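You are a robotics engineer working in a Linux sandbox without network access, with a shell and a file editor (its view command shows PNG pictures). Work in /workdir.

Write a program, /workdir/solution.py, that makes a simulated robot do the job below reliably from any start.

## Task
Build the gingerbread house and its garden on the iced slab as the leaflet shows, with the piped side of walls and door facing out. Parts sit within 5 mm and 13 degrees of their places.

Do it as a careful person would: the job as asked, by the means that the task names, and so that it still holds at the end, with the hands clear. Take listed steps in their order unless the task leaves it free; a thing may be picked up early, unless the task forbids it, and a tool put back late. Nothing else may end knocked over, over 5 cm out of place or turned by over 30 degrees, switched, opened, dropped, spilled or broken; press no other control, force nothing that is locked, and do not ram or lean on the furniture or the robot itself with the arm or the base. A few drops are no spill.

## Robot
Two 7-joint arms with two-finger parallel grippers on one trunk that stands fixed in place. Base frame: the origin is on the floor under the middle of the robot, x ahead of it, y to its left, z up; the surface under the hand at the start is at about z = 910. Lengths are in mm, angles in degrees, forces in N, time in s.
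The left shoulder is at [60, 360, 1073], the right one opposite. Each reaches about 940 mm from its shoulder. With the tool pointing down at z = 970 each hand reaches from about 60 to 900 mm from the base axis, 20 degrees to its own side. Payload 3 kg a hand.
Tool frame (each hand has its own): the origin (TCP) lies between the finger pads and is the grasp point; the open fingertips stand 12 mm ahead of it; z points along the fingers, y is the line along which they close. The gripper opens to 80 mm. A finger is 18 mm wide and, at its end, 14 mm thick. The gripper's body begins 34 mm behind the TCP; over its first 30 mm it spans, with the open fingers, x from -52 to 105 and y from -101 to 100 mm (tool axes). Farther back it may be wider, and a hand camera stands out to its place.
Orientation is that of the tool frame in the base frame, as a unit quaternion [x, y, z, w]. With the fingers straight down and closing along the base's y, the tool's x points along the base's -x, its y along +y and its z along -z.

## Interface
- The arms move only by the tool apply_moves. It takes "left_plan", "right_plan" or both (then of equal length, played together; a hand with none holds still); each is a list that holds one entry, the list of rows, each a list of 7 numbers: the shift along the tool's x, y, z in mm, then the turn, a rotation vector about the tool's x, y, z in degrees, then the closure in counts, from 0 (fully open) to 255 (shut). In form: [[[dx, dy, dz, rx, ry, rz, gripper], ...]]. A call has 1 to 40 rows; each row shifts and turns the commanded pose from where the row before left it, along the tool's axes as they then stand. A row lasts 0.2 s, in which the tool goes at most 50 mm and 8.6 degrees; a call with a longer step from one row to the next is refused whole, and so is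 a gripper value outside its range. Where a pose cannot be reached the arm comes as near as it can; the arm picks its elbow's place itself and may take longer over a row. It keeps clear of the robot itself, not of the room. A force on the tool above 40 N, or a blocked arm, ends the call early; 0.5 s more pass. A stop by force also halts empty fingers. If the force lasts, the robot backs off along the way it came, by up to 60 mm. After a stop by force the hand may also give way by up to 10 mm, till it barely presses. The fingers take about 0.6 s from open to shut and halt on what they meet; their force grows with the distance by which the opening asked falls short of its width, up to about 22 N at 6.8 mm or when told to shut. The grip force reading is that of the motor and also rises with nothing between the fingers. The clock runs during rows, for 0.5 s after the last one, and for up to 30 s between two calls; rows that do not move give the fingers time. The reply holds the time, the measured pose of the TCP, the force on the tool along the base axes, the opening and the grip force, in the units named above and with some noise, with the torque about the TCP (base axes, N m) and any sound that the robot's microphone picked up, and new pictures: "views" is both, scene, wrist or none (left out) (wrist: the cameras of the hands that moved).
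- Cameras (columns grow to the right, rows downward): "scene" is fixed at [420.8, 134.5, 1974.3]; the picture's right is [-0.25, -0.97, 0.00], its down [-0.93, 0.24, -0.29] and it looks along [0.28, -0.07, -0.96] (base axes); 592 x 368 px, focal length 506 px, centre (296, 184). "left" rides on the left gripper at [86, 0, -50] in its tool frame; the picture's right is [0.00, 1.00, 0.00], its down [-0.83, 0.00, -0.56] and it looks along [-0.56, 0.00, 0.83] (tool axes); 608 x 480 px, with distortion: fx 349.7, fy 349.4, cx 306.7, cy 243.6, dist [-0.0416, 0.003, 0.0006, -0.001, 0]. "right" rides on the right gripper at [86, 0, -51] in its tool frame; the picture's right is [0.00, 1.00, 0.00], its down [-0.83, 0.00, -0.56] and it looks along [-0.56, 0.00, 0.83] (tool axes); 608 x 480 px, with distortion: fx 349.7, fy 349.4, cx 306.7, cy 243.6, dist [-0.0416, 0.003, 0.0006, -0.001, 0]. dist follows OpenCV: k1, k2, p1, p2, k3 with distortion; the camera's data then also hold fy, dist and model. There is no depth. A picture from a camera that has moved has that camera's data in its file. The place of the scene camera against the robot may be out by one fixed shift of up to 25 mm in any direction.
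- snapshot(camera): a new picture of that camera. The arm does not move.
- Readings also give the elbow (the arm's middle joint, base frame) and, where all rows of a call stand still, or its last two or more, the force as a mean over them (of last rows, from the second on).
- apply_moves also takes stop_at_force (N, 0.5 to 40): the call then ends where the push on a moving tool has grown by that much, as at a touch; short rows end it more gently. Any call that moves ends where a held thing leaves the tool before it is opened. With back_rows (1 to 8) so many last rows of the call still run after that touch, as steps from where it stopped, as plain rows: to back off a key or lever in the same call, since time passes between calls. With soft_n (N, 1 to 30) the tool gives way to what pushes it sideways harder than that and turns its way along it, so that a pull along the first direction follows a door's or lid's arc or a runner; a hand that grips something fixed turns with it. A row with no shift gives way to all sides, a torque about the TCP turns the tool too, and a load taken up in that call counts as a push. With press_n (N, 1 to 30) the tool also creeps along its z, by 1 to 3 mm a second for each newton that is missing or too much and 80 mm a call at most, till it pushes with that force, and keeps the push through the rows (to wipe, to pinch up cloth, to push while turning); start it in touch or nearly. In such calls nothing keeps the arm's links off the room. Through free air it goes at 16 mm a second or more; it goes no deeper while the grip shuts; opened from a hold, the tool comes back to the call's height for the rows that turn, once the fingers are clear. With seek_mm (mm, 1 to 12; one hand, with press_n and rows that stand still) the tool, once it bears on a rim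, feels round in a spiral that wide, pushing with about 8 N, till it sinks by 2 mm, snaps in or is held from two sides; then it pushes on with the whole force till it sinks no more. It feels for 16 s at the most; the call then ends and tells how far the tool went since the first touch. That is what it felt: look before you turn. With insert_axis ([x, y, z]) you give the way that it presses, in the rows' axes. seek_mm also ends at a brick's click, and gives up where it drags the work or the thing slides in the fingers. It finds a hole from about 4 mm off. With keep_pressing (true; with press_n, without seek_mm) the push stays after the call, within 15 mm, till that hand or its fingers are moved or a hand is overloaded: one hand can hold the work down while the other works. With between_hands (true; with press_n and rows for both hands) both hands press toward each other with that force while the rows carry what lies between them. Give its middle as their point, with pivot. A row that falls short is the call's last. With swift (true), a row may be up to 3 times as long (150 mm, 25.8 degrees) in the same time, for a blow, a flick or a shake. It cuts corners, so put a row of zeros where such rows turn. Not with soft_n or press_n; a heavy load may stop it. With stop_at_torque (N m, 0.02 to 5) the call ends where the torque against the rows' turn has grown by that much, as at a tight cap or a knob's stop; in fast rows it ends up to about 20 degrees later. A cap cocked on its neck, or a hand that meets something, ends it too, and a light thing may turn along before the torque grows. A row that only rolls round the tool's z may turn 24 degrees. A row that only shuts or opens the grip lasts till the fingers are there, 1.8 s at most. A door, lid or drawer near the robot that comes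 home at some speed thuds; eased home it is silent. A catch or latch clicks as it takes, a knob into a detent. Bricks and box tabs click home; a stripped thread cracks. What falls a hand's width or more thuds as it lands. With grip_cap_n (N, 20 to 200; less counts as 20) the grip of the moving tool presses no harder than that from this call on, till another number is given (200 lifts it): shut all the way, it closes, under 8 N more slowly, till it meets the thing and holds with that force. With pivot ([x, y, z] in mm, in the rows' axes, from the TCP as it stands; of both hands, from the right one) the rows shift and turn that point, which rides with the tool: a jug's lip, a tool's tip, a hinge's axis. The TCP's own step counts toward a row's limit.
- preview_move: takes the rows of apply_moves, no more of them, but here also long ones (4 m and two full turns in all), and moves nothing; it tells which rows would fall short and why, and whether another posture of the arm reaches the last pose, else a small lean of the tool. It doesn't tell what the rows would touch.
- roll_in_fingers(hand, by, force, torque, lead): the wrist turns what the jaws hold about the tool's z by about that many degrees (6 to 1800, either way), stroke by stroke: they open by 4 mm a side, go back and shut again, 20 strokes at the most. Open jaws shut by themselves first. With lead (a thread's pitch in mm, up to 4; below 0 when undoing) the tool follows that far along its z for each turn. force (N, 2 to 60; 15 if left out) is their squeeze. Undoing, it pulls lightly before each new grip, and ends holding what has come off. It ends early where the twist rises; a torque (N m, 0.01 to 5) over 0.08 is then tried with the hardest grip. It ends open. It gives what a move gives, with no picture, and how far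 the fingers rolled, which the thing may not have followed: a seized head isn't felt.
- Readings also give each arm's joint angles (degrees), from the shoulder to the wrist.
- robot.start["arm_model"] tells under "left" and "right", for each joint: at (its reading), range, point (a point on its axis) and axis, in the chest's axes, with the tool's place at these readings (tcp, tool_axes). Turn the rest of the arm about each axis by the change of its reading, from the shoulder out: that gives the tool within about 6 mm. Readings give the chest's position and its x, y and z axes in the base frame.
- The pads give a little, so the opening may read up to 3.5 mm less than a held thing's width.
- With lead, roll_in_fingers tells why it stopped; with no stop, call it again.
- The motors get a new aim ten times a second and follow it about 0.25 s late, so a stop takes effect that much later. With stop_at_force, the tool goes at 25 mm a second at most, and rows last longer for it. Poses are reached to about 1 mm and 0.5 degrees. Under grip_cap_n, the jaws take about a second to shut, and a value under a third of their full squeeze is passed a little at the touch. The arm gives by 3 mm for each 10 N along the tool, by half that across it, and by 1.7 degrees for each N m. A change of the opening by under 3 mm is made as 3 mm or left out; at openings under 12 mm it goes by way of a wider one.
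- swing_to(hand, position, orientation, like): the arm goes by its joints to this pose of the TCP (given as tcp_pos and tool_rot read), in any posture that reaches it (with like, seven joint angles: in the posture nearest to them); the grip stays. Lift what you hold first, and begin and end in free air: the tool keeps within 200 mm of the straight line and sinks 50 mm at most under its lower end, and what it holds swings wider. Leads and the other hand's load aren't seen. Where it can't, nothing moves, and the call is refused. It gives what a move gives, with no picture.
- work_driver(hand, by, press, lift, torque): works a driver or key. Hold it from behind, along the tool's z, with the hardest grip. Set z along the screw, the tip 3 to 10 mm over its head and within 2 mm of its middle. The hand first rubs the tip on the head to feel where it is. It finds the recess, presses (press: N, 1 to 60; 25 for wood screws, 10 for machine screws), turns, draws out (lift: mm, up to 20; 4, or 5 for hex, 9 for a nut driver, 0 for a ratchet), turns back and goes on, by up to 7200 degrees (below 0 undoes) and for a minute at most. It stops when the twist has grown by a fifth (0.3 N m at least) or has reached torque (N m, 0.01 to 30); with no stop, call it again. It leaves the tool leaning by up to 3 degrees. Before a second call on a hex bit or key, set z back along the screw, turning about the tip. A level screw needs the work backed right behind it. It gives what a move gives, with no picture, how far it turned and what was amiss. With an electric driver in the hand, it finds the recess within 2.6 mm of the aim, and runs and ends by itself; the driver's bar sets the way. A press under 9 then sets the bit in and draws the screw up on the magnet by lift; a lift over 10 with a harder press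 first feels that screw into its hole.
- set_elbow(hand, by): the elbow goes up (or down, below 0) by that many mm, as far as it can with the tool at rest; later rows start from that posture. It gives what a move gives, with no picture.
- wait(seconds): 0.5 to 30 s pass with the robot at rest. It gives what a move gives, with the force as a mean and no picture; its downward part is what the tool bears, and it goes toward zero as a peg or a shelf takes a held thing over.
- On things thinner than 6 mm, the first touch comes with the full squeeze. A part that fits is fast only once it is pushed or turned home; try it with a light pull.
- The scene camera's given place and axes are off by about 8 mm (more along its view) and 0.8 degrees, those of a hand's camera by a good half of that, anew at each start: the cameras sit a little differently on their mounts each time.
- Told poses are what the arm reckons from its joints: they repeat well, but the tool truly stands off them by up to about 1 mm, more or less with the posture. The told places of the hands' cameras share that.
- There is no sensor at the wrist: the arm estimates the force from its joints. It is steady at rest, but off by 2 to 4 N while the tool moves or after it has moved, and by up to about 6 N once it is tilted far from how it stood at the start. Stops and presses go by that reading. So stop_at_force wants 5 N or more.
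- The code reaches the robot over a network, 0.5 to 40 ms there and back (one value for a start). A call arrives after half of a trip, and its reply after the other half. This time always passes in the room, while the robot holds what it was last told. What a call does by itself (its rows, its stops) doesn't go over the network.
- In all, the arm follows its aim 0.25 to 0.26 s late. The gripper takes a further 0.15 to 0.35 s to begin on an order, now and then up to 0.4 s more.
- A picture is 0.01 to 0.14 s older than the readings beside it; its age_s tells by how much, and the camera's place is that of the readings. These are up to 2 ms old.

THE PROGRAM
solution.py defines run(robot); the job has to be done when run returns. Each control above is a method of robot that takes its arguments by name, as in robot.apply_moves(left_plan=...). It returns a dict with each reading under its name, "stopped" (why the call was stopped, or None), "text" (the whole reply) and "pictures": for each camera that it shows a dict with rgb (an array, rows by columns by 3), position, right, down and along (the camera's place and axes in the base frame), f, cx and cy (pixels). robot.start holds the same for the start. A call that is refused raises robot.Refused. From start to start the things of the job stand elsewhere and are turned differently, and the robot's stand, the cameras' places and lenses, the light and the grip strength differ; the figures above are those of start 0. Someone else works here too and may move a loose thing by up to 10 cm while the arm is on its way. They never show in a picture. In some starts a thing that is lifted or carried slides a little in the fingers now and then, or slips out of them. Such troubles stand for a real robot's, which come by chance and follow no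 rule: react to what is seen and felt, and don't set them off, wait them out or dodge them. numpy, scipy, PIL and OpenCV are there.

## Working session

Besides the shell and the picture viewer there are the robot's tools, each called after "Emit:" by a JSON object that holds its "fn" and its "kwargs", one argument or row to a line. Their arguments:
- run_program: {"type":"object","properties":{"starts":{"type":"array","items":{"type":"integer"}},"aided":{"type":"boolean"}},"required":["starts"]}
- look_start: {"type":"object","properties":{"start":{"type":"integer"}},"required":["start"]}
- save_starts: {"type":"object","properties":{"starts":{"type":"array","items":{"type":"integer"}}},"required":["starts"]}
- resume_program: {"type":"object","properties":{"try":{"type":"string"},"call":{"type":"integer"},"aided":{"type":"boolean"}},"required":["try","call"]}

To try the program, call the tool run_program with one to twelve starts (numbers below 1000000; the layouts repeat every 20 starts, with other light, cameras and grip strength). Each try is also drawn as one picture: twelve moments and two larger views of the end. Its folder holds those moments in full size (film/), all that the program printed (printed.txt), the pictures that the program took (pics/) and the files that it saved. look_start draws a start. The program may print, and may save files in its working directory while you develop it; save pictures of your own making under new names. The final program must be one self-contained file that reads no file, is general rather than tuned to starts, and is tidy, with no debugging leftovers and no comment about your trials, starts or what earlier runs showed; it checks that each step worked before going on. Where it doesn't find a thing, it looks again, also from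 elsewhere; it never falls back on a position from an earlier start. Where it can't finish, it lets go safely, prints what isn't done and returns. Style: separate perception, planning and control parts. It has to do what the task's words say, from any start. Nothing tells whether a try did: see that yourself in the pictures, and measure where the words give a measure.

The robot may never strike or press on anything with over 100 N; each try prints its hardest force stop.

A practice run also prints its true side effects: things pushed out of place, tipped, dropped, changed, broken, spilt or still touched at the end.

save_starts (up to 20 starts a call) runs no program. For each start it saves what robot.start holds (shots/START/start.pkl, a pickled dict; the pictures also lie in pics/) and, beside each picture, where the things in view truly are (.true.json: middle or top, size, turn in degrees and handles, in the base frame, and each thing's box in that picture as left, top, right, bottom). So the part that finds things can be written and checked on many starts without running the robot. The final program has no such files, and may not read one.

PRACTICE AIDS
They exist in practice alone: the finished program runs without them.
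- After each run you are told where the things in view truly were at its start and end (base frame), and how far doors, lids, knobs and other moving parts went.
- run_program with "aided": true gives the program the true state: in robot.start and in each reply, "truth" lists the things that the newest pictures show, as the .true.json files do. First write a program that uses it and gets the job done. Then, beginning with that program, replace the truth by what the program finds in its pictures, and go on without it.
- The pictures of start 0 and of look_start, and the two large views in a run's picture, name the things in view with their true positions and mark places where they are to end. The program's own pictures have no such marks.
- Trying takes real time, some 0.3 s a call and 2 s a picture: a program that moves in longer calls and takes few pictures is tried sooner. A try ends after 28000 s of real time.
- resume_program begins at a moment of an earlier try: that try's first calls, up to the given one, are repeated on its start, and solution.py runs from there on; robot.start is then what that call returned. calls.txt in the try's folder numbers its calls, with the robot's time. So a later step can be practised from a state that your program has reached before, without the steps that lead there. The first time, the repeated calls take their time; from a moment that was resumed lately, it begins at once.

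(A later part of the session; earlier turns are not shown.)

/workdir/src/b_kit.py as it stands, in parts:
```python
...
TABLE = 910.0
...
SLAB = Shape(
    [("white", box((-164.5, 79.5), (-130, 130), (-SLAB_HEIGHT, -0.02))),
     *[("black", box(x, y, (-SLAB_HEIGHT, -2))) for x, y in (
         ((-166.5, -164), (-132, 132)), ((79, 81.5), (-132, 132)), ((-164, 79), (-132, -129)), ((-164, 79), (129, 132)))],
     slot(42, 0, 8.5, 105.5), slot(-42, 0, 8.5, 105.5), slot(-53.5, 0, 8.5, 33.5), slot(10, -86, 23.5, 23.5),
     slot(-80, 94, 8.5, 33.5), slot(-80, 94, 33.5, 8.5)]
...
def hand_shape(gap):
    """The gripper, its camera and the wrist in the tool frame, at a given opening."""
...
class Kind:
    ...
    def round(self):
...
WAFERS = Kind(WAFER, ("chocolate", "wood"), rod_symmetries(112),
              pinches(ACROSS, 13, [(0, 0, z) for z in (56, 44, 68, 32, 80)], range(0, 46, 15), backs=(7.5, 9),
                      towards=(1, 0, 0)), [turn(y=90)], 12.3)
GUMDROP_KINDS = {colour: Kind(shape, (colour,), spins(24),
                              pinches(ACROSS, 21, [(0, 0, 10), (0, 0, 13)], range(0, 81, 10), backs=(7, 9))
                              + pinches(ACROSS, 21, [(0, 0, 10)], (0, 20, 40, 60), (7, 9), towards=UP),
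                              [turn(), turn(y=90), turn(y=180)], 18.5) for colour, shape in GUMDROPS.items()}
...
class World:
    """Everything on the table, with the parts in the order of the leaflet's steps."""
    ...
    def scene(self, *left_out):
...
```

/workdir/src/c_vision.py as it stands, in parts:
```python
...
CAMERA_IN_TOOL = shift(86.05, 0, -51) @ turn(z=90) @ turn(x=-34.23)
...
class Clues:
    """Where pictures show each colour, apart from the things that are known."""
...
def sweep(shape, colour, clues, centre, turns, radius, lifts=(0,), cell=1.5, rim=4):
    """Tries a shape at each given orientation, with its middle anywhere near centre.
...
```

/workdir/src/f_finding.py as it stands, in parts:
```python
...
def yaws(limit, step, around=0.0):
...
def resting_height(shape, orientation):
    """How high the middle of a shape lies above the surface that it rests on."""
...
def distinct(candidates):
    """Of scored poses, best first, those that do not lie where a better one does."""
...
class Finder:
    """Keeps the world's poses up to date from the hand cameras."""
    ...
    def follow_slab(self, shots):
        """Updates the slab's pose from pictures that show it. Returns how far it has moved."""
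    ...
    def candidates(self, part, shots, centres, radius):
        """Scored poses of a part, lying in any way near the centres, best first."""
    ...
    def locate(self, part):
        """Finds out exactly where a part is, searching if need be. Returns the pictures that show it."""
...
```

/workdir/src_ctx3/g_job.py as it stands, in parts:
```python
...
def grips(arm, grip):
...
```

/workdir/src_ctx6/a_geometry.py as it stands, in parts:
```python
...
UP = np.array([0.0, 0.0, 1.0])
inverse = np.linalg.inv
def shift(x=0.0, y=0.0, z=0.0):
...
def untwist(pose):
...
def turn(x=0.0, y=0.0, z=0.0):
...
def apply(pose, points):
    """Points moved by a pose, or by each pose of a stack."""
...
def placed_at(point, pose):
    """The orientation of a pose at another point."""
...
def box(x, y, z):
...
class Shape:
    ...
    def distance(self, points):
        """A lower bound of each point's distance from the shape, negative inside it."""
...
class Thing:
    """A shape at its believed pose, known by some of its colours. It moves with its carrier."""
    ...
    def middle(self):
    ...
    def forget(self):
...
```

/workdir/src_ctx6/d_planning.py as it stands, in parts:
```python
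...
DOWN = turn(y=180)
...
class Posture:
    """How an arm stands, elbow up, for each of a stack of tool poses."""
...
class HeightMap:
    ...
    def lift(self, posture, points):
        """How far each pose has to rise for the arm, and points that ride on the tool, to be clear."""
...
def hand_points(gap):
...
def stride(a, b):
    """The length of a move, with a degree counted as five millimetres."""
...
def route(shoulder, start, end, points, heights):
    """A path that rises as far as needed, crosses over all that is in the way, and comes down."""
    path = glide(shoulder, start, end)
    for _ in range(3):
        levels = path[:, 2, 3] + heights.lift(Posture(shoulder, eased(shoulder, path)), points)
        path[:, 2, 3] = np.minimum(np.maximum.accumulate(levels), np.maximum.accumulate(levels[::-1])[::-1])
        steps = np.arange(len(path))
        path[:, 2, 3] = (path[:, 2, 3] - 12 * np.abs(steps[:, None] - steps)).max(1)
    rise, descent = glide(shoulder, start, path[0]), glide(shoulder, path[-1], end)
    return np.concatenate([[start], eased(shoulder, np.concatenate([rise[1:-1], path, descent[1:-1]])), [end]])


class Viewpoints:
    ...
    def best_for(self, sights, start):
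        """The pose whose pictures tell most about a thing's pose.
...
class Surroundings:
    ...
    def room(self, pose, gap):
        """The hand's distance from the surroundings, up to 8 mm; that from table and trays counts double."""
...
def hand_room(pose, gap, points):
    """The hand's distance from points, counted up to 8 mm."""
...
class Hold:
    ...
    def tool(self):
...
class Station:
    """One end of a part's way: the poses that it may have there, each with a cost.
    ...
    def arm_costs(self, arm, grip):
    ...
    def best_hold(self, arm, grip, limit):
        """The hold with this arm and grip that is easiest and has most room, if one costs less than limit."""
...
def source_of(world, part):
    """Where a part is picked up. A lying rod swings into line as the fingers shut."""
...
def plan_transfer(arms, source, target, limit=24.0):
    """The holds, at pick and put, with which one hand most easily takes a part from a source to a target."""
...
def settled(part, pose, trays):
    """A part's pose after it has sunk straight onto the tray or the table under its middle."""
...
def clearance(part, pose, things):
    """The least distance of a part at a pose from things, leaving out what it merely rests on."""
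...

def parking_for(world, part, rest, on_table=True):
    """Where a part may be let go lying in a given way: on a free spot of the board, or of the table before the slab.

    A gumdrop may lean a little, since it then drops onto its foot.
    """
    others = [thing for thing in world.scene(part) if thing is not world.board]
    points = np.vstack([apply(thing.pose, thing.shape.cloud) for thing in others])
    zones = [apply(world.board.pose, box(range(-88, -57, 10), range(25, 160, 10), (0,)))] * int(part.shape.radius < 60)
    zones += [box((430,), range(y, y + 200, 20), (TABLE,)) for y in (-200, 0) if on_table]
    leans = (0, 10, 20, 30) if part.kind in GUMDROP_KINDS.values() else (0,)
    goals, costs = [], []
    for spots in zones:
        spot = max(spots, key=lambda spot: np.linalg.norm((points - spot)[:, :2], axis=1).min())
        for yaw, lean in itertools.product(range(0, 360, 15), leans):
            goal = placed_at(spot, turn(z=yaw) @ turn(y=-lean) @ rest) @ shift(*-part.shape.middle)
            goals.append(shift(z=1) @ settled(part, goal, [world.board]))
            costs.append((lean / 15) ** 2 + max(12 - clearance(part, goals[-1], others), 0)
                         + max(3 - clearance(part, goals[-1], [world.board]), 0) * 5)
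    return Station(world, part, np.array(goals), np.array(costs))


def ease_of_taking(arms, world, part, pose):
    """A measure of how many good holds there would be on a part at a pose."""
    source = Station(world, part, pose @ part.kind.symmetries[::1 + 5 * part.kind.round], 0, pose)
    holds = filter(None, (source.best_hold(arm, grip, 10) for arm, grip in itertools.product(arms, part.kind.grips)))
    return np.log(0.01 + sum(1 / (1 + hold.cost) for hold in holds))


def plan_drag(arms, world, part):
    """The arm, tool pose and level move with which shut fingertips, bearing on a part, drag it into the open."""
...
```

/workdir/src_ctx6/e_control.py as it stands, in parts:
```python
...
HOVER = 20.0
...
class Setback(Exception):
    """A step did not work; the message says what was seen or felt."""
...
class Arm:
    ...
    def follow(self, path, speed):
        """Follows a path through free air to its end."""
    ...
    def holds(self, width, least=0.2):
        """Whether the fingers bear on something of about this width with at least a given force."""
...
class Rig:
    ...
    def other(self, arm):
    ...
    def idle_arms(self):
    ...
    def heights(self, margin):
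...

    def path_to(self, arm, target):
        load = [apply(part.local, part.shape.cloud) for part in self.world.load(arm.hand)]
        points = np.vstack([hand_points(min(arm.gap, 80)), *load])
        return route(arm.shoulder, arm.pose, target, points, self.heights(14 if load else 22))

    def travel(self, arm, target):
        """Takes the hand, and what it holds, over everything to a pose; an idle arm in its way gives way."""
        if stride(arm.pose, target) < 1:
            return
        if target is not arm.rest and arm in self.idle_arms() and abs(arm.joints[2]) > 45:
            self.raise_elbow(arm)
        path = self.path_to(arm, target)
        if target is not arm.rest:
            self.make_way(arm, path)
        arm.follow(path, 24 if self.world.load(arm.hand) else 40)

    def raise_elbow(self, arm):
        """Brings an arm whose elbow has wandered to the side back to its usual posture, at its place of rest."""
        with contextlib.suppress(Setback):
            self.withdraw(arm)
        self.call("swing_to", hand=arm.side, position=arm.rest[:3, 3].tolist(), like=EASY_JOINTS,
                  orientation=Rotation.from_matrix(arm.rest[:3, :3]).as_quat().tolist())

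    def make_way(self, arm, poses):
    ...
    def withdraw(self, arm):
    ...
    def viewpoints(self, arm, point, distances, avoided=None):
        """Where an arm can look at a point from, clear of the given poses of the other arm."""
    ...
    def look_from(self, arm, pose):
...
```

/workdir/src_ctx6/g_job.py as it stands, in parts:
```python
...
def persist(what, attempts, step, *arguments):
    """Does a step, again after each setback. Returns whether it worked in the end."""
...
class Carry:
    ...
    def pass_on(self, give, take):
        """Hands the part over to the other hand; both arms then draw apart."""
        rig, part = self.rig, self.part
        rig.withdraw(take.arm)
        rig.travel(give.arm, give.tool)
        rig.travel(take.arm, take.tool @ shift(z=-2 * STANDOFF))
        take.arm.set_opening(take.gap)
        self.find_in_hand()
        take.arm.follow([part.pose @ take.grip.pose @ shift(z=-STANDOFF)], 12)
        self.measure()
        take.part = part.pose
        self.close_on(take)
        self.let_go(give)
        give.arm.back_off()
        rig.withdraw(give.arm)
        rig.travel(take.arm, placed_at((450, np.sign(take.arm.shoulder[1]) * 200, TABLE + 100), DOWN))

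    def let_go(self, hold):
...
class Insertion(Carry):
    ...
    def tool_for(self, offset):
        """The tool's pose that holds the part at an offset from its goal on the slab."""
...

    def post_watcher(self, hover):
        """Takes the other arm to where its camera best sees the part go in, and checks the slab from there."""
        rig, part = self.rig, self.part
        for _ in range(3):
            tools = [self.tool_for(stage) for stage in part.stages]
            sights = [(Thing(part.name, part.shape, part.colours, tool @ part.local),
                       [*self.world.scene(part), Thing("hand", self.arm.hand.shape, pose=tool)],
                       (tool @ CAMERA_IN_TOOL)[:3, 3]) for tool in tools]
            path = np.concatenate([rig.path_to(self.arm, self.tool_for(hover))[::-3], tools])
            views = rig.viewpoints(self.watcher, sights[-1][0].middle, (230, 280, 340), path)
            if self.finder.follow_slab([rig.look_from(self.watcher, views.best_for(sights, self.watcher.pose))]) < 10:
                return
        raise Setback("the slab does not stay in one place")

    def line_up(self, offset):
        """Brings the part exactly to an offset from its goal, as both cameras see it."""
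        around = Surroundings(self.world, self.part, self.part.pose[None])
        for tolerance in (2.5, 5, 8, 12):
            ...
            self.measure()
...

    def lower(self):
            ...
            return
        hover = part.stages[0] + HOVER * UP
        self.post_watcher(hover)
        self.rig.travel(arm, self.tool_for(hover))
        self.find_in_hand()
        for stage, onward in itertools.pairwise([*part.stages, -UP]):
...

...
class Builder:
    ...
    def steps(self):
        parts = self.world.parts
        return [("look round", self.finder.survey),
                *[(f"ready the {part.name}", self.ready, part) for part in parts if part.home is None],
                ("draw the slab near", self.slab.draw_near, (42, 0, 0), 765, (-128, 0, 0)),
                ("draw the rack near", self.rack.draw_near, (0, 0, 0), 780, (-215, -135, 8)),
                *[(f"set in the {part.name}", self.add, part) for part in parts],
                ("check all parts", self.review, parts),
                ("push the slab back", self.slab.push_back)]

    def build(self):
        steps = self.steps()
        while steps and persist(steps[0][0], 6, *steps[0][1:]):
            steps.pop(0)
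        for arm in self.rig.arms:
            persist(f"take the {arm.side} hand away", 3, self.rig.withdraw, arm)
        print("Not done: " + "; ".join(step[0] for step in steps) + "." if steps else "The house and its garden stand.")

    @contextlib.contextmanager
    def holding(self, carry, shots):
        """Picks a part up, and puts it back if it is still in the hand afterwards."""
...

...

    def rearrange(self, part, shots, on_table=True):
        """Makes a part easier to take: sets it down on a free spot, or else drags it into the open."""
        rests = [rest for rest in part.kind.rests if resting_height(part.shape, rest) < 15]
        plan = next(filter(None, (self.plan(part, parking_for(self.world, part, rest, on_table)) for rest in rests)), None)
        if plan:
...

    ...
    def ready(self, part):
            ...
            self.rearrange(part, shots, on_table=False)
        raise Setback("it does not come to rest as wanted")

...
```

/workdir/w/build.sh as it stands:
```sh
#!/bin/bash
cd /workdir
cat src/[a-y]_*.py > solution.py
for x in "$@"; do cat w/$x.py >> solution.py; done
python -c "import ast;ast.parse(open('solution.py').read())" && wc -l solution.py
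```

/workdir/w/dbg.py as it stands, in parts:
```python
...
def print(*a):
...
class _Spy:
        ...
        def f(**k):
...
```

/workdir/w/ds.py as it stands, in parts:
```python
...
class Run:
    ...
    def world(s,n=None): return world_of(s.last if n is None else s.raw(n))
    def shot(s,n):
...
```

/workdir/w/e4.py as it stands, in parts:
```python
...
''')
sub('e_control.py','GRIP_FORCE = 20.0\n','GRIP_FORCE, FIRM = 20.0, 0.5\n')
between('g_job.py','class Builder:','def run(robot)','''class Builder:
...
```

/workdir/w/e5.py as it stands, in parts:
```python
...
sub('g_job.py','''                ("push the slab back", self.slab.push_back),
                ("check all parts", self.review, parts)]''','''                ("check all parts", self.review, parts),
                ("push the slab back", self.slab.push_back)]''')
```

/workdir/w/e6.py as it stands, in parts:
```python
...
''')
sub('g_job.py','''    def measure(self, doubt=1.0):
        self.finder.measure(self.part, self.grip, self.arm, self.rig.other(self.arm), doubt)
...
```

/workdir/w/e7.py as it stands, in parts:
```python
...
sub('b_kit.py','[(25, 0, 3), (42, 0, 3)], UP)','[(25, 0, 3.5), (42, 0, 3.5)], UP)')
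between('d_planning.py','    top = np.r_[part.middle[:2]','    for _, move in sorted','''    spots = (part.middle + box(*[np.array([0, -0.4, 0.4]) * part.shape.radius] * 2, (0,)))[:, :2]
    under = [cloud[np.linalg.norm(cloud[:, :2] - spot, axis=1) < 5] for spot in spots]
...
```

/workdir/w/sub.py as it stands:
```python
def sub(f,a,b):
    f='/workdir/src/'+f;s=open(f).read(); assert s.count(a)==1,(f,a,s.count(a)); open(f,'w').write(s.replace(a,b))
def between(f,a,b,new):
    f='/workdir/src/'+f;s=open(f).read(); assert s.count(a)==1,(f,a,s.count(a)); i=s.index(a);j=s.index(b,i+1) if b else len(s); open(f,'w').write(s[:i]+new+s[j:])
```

```bash
cd /workdir/w && cat > e9.py <<'E'
from sub import *
between('d_planning.py','def parking_for(','def ease_of_taking','''def in_slabs_way(world, points):
    """Whether any of the points lies on the slab or where it may be drawn to."""
    points = apply(inverse(world.slab.pose), points)[..., :2]
    return ((points > (-330, -170)) & (points < (120, 170))).all(-1).any()


def parking_for(world, part, rest, beside_slab=False):
    """Where a part may be let go lying in a given way: on a free spot of the board or near the table's front.

    A gumdrop may lean a little, since it then drops onto its foot.
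    """
    others = [thing for thing in world.scene(part) if thing is not world.board]
    points = np.vstack([apply(thing.pose, thing.shape.cloud) for thing in others])
    zones = [apply(world.board.pose, box(range(-88, -57, 10), range(25, 160, 10), (0,)))] * int(part.shape.radius < 60)
    zones += [box((430,), range(y, y + 200, 20), (TABLE,)) for y in ((-320, 140) if beside_slab else (-200, 20))]
    leans = (0, 10, 20, 30) if part.kind in GUMDROP_KINDS.values() else (0,)
    goals, costs = [], []
    for spots in zones:
        spot = max(spots, key=lambda spot: np.linalg.norm((points - spot)[:, :2], axis=1).min())
        for yaw, lean in itertools.product(range(0, 360, 15), leans):
            goal = placed_at(spot, turn(z=yaw) @ turn(y=-lean) @ rest) @ shift(*-part.shape.middle)
            goals.append(shift(z=1) @ settled(part, goal, [world.board]))
            in_the_way = beside_slab and in_slabs_way(world, apply(goal, part.shape.corners))
            costs.append((lean / 15) ** 2 + max(12 - clearance(part, goals[-1], others), 0)
                         + max(3 - clearance(part, goals[-1], [world.board]), 0) * 5 + 100 * in_the_way)
    return Station(world, part, np.array(goals), np.array(costs))


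''')
sub('g_job.py','def rearrange(self, part, shots, on_table=True):','def rearrange(self, part, shots, beside_slab=False):')
sub('g_job.py','parking_for(self.world, part, rest, on_table))','parking_for(self.world, part, rest, beside_slab))')
between('g_job.py','''        for _ in range(3):
            shots = self.finder.locate(part)
            corners''','''        raise Setback("it does not come to rest as wanted")''','''        for _ in range(3):
            upright = part.known and (part.kind is WAFERS or part.pose[2, 2] > 0.9)
            if upright and not in_slabs_way(self.world, apply(part.pose, part.shape.corners)):
                return
            self.rearrange(part, self.finder.locate(part), beside_slab=True)
            self.finder.locate(part)
''')
sub('g_job.py','''        parts = self.world.parts
        return [("look round", self.finder.survey),
                *[(f"ready the {part.name}", self.ready, part) for part in parts if part.home is None],
''','''        parts = self.world.parts
        loose = [part for part in parts if part.home is None]
        return [("look round", self.finder.survey),
                *[(f"find the {part.name}", self.finder.locate, part) for part in loose],
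                *[(f"ready the {part.name}", self.ready, part) for part in loose],
''')
sub('g_job.py','''                ("check all parts", self.review, parts),
                ("push the slab back", self.slab.push_back)]
''','''                ("check all parts", self.review, parts)]
''')
between('g_job.py','''    def build(self):''','''    @contextlib.contextmanager''','''    def build(self):
        steps = self.steps()
        while steps and persist(steps[0][0], 6, *steps[0][1:]):
            steps.pop(0)
        clearing_up = [("push the slab back", self.slab.push_back),
                       *[(f"take the {arm.side} hand away", self.rig.withdraw, arm) for arm in self.rig.arms]]
        steps += [step for step in clearing_up if not persist(step[0], 3, *step[1:])]
        print("Not done: " + "; ".join(step[0] for step in steps) + "." if steps else "The house and its garden stand.")

''')
# an idle arm that turns out to be in the way
between('e_control.py','''        path = self.path_to(arm, target)
        if target is not arm.rest:''','''    def raise_elbow''','''        path, other = self.path_to(arm, target), self.other(arm)
        speed = 24 if self.world.load(arm.hand) else 40
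        if target is not arm.rest:
            self.make_way(arm, path)
        try:
            arm.follow(path, speed)
        except Setback:
            if target is arm.rest or other not in self.idle_arms() or stride(other.pose, other.rest) < 10:
                raise
            self.withdraw(other)
            arm.follow(self.path_to(arm, target), speed)

    def stand_by(self, arm):
        """Takes a hand with its load to its own side, near the table's front."""
        pose = placed_at((450, np.sign(arm.shoulder[1]) * 200, TABLE + 100), DOWN)
        self.travel(arm, shift(z=self.heights(14).lift(Posture(arm.shoulder, pose), self.bulk(arm))[0]) @ pose)

''')
between('e_control.py','''    def path_to(self, arm, target):''','''    def travel(''','''    def bulk(self, arm):
        """Points in the tool frame that cover the hand and what it holds."""
        load = [apply(part.local, part.shape.cloud) for part in self.world.load(arm.hand)]
        return np.vstack([hand_points(min(arm.gap, 80)), *load])

    def path_to(self, arm, target):
        return route(arm.shoulder, arm.pose, target, self.bulk(arm), self.heights(22 if arm in self.idle_arms() else 14))

''')
sub('g_job.py','''        rig.travel(take.arm, placed_at((450, np.sign(take.arm.shoulder[1]) * 200, TABLE + 100), DOWN))
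''','''        rig.stand_by(take.arm)
''')
between('g_job.py','''    def post_watcher(self, hover):''','''    def line_up''','''    def watching_pose(self, hover):
        """Where the other camera best sees the part go in, clear of the holder's way to a point over the seat."""
        rig, part = self.rig, self.part
        tools = [self.tool_for(stage) for stage in part.stages]
        sights = [(Thing(part.name, part.shape, part.colours, tool @ part.local),
                   [*self.world.scene(part), Thing("hand", self.arm.hand.shape, pose=tool)],
                   (tool @ CAMERA_IN_TOOL)[:3, 3]) for tool in tools]
        path = np.concatenate([rig.path_to(self.arm, self.tool_for(hover))[::-3], tools])
        views = rig.viewpoints(self.watcher, sights[-1][0].middle, (230, 280, 340), path)
        return views.best_for(sights, self.watcher.pose)

    def approach(self):
        """Posts the other camera, checks the slab with it, and takes the part over its seat."""
        rig, hover = self.rig, self.part.stages[0] + HOVER * UP
        if self.arm.pose[1, 3] * np.sign(self.arm.shoulder[1]) < np.sign(self.arm.shoulder[1]) * self.world.slab.middle[1] - 120:
            rig.travel(self.arm, self.tool_for(hover + 60 * UP))
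        for _ in range(3):
            post = self.watching_pose(hover)
            if self.finder.follow_slab([rig.look_from(self.watcher, post)]) < 10:
                rig.travel(self.arm, self.tool_for(hover))
                rig.travel(self.watcher, post)
                return
        raise Setback("the slab does not stay in one place")

''')
sub('g_job.py','''        hover = part.stages[0] + HOVER * UP
        self.post_watcher(hover)
        self.rig.travel(arm, self.tool_for(hover))
''','''        self.approach()
''')
E
python e9.py; cat >> ds.py <<'E'
def state_world(run,call):
    d=pickle.load(open(f'/workdir/runs/{run}/st{call:04d}.pkl','rb'));w=World();names={t.name:t for t in [w.slab,w.rack,w.board,w.backdrop,*w.parts]}
    for n,(p,c) in d['world'].items(): names[n].local,names[n].carrier=p,names.get(c)
    return w
class FA:
    def __init__(s,side): s.side=side;s.shoulder=np.array([60,360 if side=='left' else -360,1073.])
ARMS=[FA('left'),FA('right')]
def show(plan): return [f'{h.arm.side} g{h.grip.cost:.1f} c{h.cost:.1f} gap{h.gap} {h.part[:3,3]} z{h.tool[:3,2]}' for h in plan] if plan else None
E
cat > t32.py <<'E'
from ds import *
w=state_world('017_start111',122);p=w.parts[11];print(p.pose,w.board.pose,w.parts[8].middle)
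for rest in p.kind.rests:
  for b in(True,False):
    t=time.time();print(b,show(plan_transfer(ARMS,source_of(w,p),parking_for(w,p,rest,b))),time.time()-t)
src=source_of(w,p)
print([(round(h.cost,1),h.tool[:3,2]) for g in p.kind.grips for h in [src.best_hold(ARMS[1],g,30)] if h][:10])
print(plan_drag(ARMS,w,p))
print(clearance(p,p.pose,w.scene(p)))
E
python t32.py
```

```text
[[  -0.02   -0.17   -0.99  525.84]
 [  -0.03   -0.99    0.17 -253.55]
 [  -1.      0.03    0.01  920.21]
 [   0.      0.      0.      1.  ]] [[   1.      0.05   -0.    648.62]
 [  -0.05    1.      0.   -259.13]
 [   0.     -0.      1.    922.  ]
 [   0.      0.      0.      1.  ]] [ 562.   -230.43  928.96]
True None 1.4889576435089111
False None 1.1217575073242188
True None 1.0713436603546143
False None 1.0152156352996826
True None 1.0177056789398193
False None 1.0223383903503418
[]
None
4.611398501101694
```

```bash
cd /workdir/w && cat > t32.py <<'E'
from ds import *
w=state_world('017_start111',122);p=w.parts[11];print([(q.name,q.middle) for q in w.parts if q.known and np.linalg.norm(q.middle-p.middle)<150])
src=source_of(w,p)
for g in p.kind.grips[32:36]:
    c=src.arm_costs(ARMS[1],g);k=np.argmin(c);t=src.poses[k]@g.pose
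    print(g.pose[:3,2],c.min(),t[:3,3],t[:3,2],src.around.room(t,21),src.around.room(t,39),hand_room(t,39,apply(p.pose,p.shape.cloud)))
E
python t32.py
```

```text
[('chimney', array([ 648.62, -259.13,  977.5 ])), ('wafer roll', array([ 562.  , -230.43,  928.96])), ('red gumdrop', array([ 514.99, -251.7 ,  920.32])), ('green gumdrop', array([ 575. , -160.5,  933. ]))]
[-0.98  0.   -0.17] 0.0 [ 515.42 -248.28  926.29] [ 0.08 -0.51 -0.85] -14.964284170057908 -23.96386749505473 7.873463670399376
[-0.98  0.   -0.17] 0.0 [ 515.42 -248.28  926.29] [ 0.08 -0.51 -0.85] -14.964284170057908 -23.96386749505473 7.873463670399376
[-0.98  0.   -0.17] 0.0 [ 515.25 -247.25  928.  ] [ 0.08 -0.51 -0.85] -11.546284273050333 -20.545867598047153 8.0
[-0.98  0.   -0.17] 0.0 [ 515.25 -247.25  928.  ] [ 0.08 -0.51 -0.85] -11.546284273050333 -20.545867598047153 8.0
```

```bash
cd /workdir/w && cat > t32.py <<'E'
from ds import *
w=state_world('017_start111',122);p=w.parts[11]
src=source_of(w,p)
for g in p.kind.grips[32:36]:
  c=src.arm_costs(ARMS[1],g)
  for k in (0,12):
    t=src.poses[k]@g.pose
    print(k,c[k],t[:3,3],t[:3,2],t[:3,0],src.around.room(t,21),src.around.room(t,39),hand_room(t,39,apply(p.pose,p.shape.cloud)))
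    po=Posture(ARMS[1].shoulder,t);print('   ',po.reach,po.bend,po.swivel,po.roll)
E
python t32.py
```

```text
0 0.8591572846775886 [ 514.85 -251.68  927.21] [ 0.16 -0.03 -0.99] [-0.97  0.17 -0.16] -6.620530590710612 -6.926803360687121 7.859167254572148
    [353.11] [25.35] [8.68] [31.05]
12 inf [ 514.71 -251.65  913.43] [ 0.18 -0.03  0.98] [-0.97  0.17  0.18] -521.9341061189555 -521.9341061189555 7.890697716811131
    [546.44] [168.22] [147.64] [48.69]
0 0.8591572846775886 [ 514.85 -251.68  927.21] [ 0.16 -0.03 -0.99] [ 0.97 -0.17  0.16] -6.620530590710612 -6.926803360687121 7.859167254572148
    [353.11] [25.35] [8.68] [-148.95]
12 inf [ 514.71 -251.65  913.43] [ 0.18 -0.03  0.98] [ 0.97 -0.17 -0.18] -521.9341061189555 -521.9341061189555 7.890697716811131
    [546.44] [168.22] [147.64] [-131.31]
0 0.8420376346893665 [ 514.52 -251.62  929.19] [ 0.16 -0.03 -0.99] [-0.97  0.17 -0.16] -6.620530590710619 -6.926803360687128 8.0
    [353.06] [25.67] [8.59] [30.98]
12 inf [ 514.35 -251.59  911.46] [ 0.18 -0.03  0.98] [-0.97  0.17  0.18] -525.8664710445746 -525.8664710445746 8.0
    [549.05] [168.05] [148.1] [49.9]
0 0.8420376346893665 [ 514.52 -251.62  929.19] [ 0.16 -0.03 -0.99] [ 0.97 -0.17  0.16] -6.620530590710619 -6.926803360687128 8.0
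    [353.06] [25.67] [8.59] [-149.02]
12 inf [ 514.35 -251.59  911.46] [ 0.18 -0.03  0.98] [ 0.97 -0.17 -0.18] -525.8664710445746 -525.8664710445746 8.0
    [549.05] [168.05] [148.1] [-130.1]
```

```bash
cd /workdir/w && cat > t32.py <<'E'
from ds import *
w=state_world('017_start111',122);p=w.parts[11]
src=source_of(w,p);g=p.kind.grips[32];t=src.poses[0]@g.pose;a=src.around
print(hand_room(t,21,a.points),hand_room(t,21,a.edges))
c=apply(t,hand_shape(21).corners);low=c[c[:,2]<TABLE+32];print([s.distance(apply(b,low)).min() for b,s in a.trays])
d=hand_shape(21).distance(apply(inverse(t),a.points));print(a.points[d.argmin()],d.min())
print([(q.name,q.middle) for q in w.parts[8:14]])
E
python t32.py
```

```text
-6.620530590710612 7.319441744432353
[np.float64(7.27545057704765)]
[ 517.81 -234.81  924.28] -6.620530590710558
[('wafer roll', array([ 562.  , -230.43,  928.96])), ('green tree', array([791.92, 388.63, 956.5 ])), ('white tree', array([716.94, 390.6 , 961.  ])), ('red gumdrop', array([ 514.99, -251.7 ,  920.32])), ('green gumdrop', array([ 575. , -160.5,  933. ])), ('yellow gumdrop', array([654., -15., 921.]))]
```

```bash
cd /workdir/w && cat > t33.py <<'E'
from ds import *
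class FR: pass
for run in sys.argv[1:]:
    r=Run(run);w=r.world(15);shots=[r.shot(n) for n in range(1,15)]
    rig=FR();rig.world=w;f=Finder(rig)
    loose=[p for p in w.parts if p.home is None];old={p:p.middle if p.known else None for p in loose}
    for p in loose: p.forget()
    for p in loose:
        t=time.time();c=f.candidates(p,shots,f.TILES,115);k=distinct(c)[:3]
        print(run,p.name,'old',old[p],'|',*[f'{s:.2f} {apply(q,p.shape.middle).round()}' for s,q in k],f'{time.time()-t:.0f}s')
        if c[0][0]>.7: p.pose=c[0][1]
    w2=r.world(2);w2.slab.pose=w.slab.pose;first=[r.shot(1),r.shot(2)]
    s,q=sweep(SLAB,"dark",Clues(first,[]),np.array([700,0,TABLE+9.]),yaws(40,2),240,cell=2.5)[0];print('  slab',round(s,2),untwist(inverse(w.slab.pose)@q))
    for tray,n in((w.rack,11),(w.board,13)):
        g=apply(w.slab.pose,(-60,330 if n==11 else -300,0));centre=np.r_[g[:2],TABLE+resting_height(tray.shape,turn())]
        s,q=sweep(tray.shape,"wood",Clues([r.shot(n)],[w.slab]+([w.rack] if n==13 else [])),centre,yaws(36,3),180,cell=3,rim=15)[0];print('  ',tray.name,round(s,2),untwist(inverse(tray.pose)@q))
E
ls ../runs | tr '\n' ' '; (python t33.py 017_start107 017_start111 016_start101 > o1.txt 2>&1 &  python t33.py 016_start106 015_start85 015_start87 > o2.txt 2>&1; wait); cat o1.txt o2.txt
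```

```text
002_start5 003_start0 005_start19 006_start19 007_start10 008_start42 008_start43 008_start47 008_start48 008_start49 008_start51 008_start53 008_start54 009_start0 010_start60 010_start61 010_start62 010_start66 010_start73 010_start75 011_start60 011_start61 012_start60 012_start61 013_start61 014_start60 014_start61 014_start66 015_start60 015_start85 015_start87 016_start101 016_start106 017_start107 017_start111 017_start107 wafer roll old [ 693.  -428.5  916.6] | 1.49 [ 693. -428.  917.] 0.83 [776. 296. 935.] 0.82 [908. 208. 935.] 18s
017_start107 red gumdrop old [630.  -34.5 927. ] | 3.59 [ 871. -277.  921.] 0.82 [ 777. -182.  939.] 0.67 [759. 426. 939.] 8s
017_start107 green gumdrop old [ 528.5 -220.5  921. ] | 2.77 [ 528. -222.  921.] 0.52 [1034.  198.  927.] 0.20 [ 924. -120.  939.] 8s
017_start107 yellow gumdrop old [ 872.5 -236.5  921. ] | 3.07 [ 874. -238.  921.] 1.01 [813. 284. 939.] 0.29 [1018.  225.  939.] 10s
  slab 1.33 [ 0.15 -0.59 -0.   -0.    0.   -1.02]
   rack 0.69 [-0.69  0.42  0.    0.   -0.   -1.  ]
   board 0.81 [ 0.3   1.5  -0.    0.   -0.   -0.08]
017_start111 wafer roll old [699.   19.  934.6] | 3.23 [699.  19. 935.] 2.26 [699.  17. 935.] 0.77 [919.  48. 935.] 19s
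017_start111 red gumdrop old [618.  28. 927.] | 2.41 [ 515. -252.  921.] 1.15 [790. 484. 939.] 0.80 [766. -92. 939.] 8s
017_start111 green gumdrop old [ 575.  -160.5  933. ] | 2.86 [ 575. -160.  933.] 0.52 [1016.  224.  921.] 0.50 [1028.  311.  939.] 8s
017_start111 yellow gumdrop old [654. -15. 921.] | 6.25 [654. -15. 921.] 1.25 [790. 374. 939.] 0.31 [ 576. -160.  921.] 10s
  slab 1.04 [-1.77  2.92  0.    0.    0.    0.1 ]
   rack 0.7 [-4.19  2.99  0.    0.   -0.    1.51]
   board 0.82 [ 0.84  1.66 -0.    0.    0.   -0.22]
016_start101 wafer roll old [ 545.  -204.   916.6] | 2.31 [ 533. -202.  917.] 2.30 [ 545. -204.  917.] 0.72 [ 898. -210.  935.] 20s
016_start101 red gumdrop old [ 736.5 -548.   921. ] | 3.84 [ 736. -548.  921.] 1.93 [ 768. -290.  939.] 0.58 [940. 112. 939.] 8s
016_start101 green gumdrop old [ 658.5 -551.   921. ] | 3.41 [ 657. -548.  921.] 0.59 [1034.   43.  939.] 0.26 [ 414. -664.  933.] 8s
016_start101 yellow gumdrop old [ 504.5 -377.5  921. ] | 3.15 [ 504. -378.  921.] 0.81 [771. 143. 939.] 0.43 [1009.  118.  939.] 10s
  slab 0.46 [ 0.14 -2.44 -0.   -0.   -0.    0.12]
   rack 0.72 [-1.48  3.49 -0.   -0.   -0.    1.12]
   board 0.81 [-3.32  1.39 -0.    0.    0.   -1.27]
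016_start106 wafer roll old [863.5 -70.5 934.6] | 2.51 [862. -69. 935.] 1.81 [876. -69. 935.] 1.14 [950. 164. 935.] 17s
016_start106 red gumdrop old [ 678. -295.  933.] | 4.43 [ 678. -295.  933.] 1.52 [ 826. -183.  939.] 0.90 [ 828. -270.  939.] 7s
016_start106 green gumdrop old [ 555.5 -356.5  921. ] | 2.90 [ 554. -358.  921.] 0.50 [974. 157. 939.] 0.18 [962. -63. 939.] 8s
016_start106 yellow gumdrop old [572. -90. 921.] | 2.39 [572. -92. 921.] 1.21 [864. 260. 939.] 0.31 [982. 145. 939.] 8s
  slab 1.37 [ 2.17  0.51 -0.    0.    0.    0.13]
   rack 0.74 [-2.99  0.55  0.    0.   -0.   -0.03]
   board 0.81 [-2.94  1.49 -0.    0.   -0.   -0.09]
015_start85 wafer roll old [ 774.  -397.   928.6] | 1.86 [ 772. -396.  929.] 0.84 [913. 222. 935.] 0.76 [920.   3. 935.] 19s
015_start85 red gumdrop old [ 528.5 -129.   921. ] | 5.09 [ 527. -129.  921.] 0.64 [ 771. -182.  939.] 0.61 [937. 218. 939.] 8s
015_start85 green gumdrop old [ 622.5 -274.   933. ] | 3.35 [ 624. -276.  933.] 0.58 [1022.  222.  933.] 0.19 [919.  -8. 939.] 8s
015_start85 yellow gumdrop old [ 627.  -181.5  933. ] | 5.78 [ 627. -182.  933.] 1.09 [814. 251. 939.] 0.73 [1034.  218.  939.] 8s
  slab 1.11 [-1.2   0.08 -0.   -0.    0.   -0.  ]
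   rack 0.67 [-4.61  0.86 -0.    0.    0.    0.13]
   board 0.76 [-0.28  2.32  0.    0.    0.   -0.04]
015_start87 wafer roll old [ 693.  -428.5  916.6] | 1.44 [ 693. -428.  917.] 0.82 [776. 296. 935.] 0.80 [645. 190. 917.] 21s
015_start87 red gumdrop old [630. -33. 927.] | 3.83 [ 871. -280.  921.] 0.84 [801. 395. 939.] 0.69 [1015.  176.  939.] 8s
015_start87 green gumdrop old [ 528.5 -220.5  921. ] | 2.74 [ 528. -220.  921.] 0.65 [1024.  215.  933.] 0.12 [924. -11. 939.] 8s
015_start87 yellow gumdrop old [ 874. -238.  921.] | 3.12 [ 874. -238.  921.] 1.42 [813. 286. 939.] 0.32 [937. 204. 939.] 9s
  slab 1.35 [ 0.22  1.42  0.   -0.   -0.   -1.05]
   rack 0.72 [-0.77 -2.79  0.    0.   -0.   -0.88]
   board 0.78 [-2.32  1.63 -0.    0.   -0.   -0.07]
```

```bash
cd /workdir/w && cat > e10.py <<'E'
from sub import *
between('g_job.py','''        if self.arm.pose[1, 3] * np.sign''','''            if self.finder.follow_slab([rig.look_from(self.watcher, post)])''','''        for _ in range(3):
            try:
                post = self.watching_pose(hover)
            except Setback:
                rig.stand_by(self.arm)
                post = self.watching_pose(hover)
''')
E
python e10.py; grep -n "def approach" -A22 ../src/g_job.py; cat > drop1.py <<'E'
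RESUME='017_start107/st0181.pkl'
LIMIT=14
DROPS={'left side wall':250,'chimney':120,'door':200}
UNTIL='right roof'
E
cd .. && w/build.sh dbg drop1; sed -n 178,184p runs/017_start107/calls.txt; head -3 runs/017_start107/calls.txt
```

```text
147:    def approach(self):
148-        """Posts the other camera, checks the slab with it, and takes the part over its seat."""
149-        rig, hover = self.rig, self.part.stages[0] + HOVER * UP
150-        for _ in range(3):
151-            try:
152-                post = self.watching_pose(hover)
153-            except Setback:
154-                rig.stand_by(self.arm)
155-                post = self.watching_pose(hover)
156-            if self.finder.follow_slab([rig.look_from(self.watcher, post)]) < 10:
157-                rig.travel(self.arm, self.tool_for(hover))
158-                rig.travel(self.watcher, post)
159-                return
160-        raise Setback("the slab does not stay in one place")
161-
162-    def line_up(self, offset):
163-        """Brings the part exactly to an offset from its goal, as both cameras see it."""
164-        around = Surroundings(self.world, self.part, self.part.pose[None])
165-        for tolerance in (2.5, 5, 8, 12):
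166-            if around.room(self.tool_for((0, 0, 0)), self.target.gap) < -1:
167-                raise Setback("it has slid so far in the fingers that the hand has no room")
168-            tool = self.tool_for(offset)
169-            self.arm.settle(tool, self.part.local[:3, 3])
2301 solution.py
178 348.6 s apply_moves
179 348.6 s snapshot
180 350.0 s apply_moves
181 350.0 s snapshot
182 354.4 s apply_moves
183 354.5 s snapshot
184 358.2 s apply_moves
1 7.5 s apply_moves
2 7.6 s snapshot
3 11.8 s apply_moves
```

Emit:
{"fn": "resume_program", "kwargs": {
  "try": "017_start107",
  "call": 181,
  "aided": true
}}

```text
start 107: the program ran to its end; ended at 1234 s after 439 calls; force stops 0; side effects: none; picture: runs/018_start107/film.png
truly, at the start (base frame, mm): iced cake slab middle [685.0, 40.0, 919.0], turned -91.0 degrees; plain gable wall middle [806.0, 437.0, 968.0], turned -86.0 degrees; star gable wall middle [761.0, 434.0, 968.0], turned -86.0 degrees; gingerbread side wall middle [716.0, 431.0, 950.0], turned -86.0 degrees; gingerbread roof panel middle [775.0, -180.0, 944.0], turned -90.0 degrees; gingerbread fence middle [626.0, 425.0, 941.0], turned -86.0 degrees; peppermint stick middle [667.0, -175.0, 953.0], turned -90.0 degrees; gingerbread side wall middle [671.0, 428.0, 950.0], turned -86.0 degrees; gingerbread roof panel middle [775.0, -265.0, 944.0], turned -90.0 degrees; gingerbread fence middle [581.0, 421.0, 941.0], turned -86.0 degrees; peppermint stick middle [667.0, -225.0, 953.0], turned -90.0 degrees; wafer roll middle [693.0, -427.0, 916.0], turned 109.0 degrees; chocolate door middle [665.0, 292.0, 947.0], turned -86.0 degrees; gingerbread chimney middle [667.0, -355.0, 977.0], turned -90.0 degrees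; green tree biscuit middle [815.0, 302.0, 956.0], turned -86.0 degrees; white tree biscuit middle [740.0, 297.0, 961.0], turned -86.0 degrees
truly, at the end (base frame, mm): iced cake slab middle [673.0, 44.0, 919.0], turned -91.0 degrees; plain gable wall middle [760.0, 42.0, 966.0], turned -91.0 degrees; star gable wall middle [676.0, 44.0, 966.0], turned -91.0 degrees; gingerbread side wall middle [719.0, 89.0, 948.0], turned 179.0 degrees; gingerbread roof panel middle [775.0, -176.0, 944.0], turned -92.0 degrees; gingerbread fence middle [626.0, 425.0, 941.0], turned -86.0 degrees; peppermint stick middle [667.0, -175.0, 953.0], turned -90.0 degrees; gingerbread side wall middle [718.0, -3.0, 948.0], turned -2.0 degrees; gingerbread roof panel middle [775.0, -265.0, 944.0], turned -90.0 degrees; gingerbread fence middle [581.0, 421.0, 941.0], turned -86.0 degrees; peppermint stick middle [667.0, -225.0, 953.0], turned -90.0 degrees; wafer roll middle [693.0, -427.0, 916.0], turned 109.0 degrees; chocolate door middle [631.0, 105.0, 953.0], turned -90.0 degrees; gingerbread chimney middle [755.0, -215.0, 933.0], turned 77.0 degrees; green tree biscuit middle [815.0, 302.0, 956.0], turned -86.0 degrees; white tree biscuit middle [740.0, 297.0, 961.0], turned -86.0 degrees
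14 prints; FAILED FAILED ['FAILED']
```

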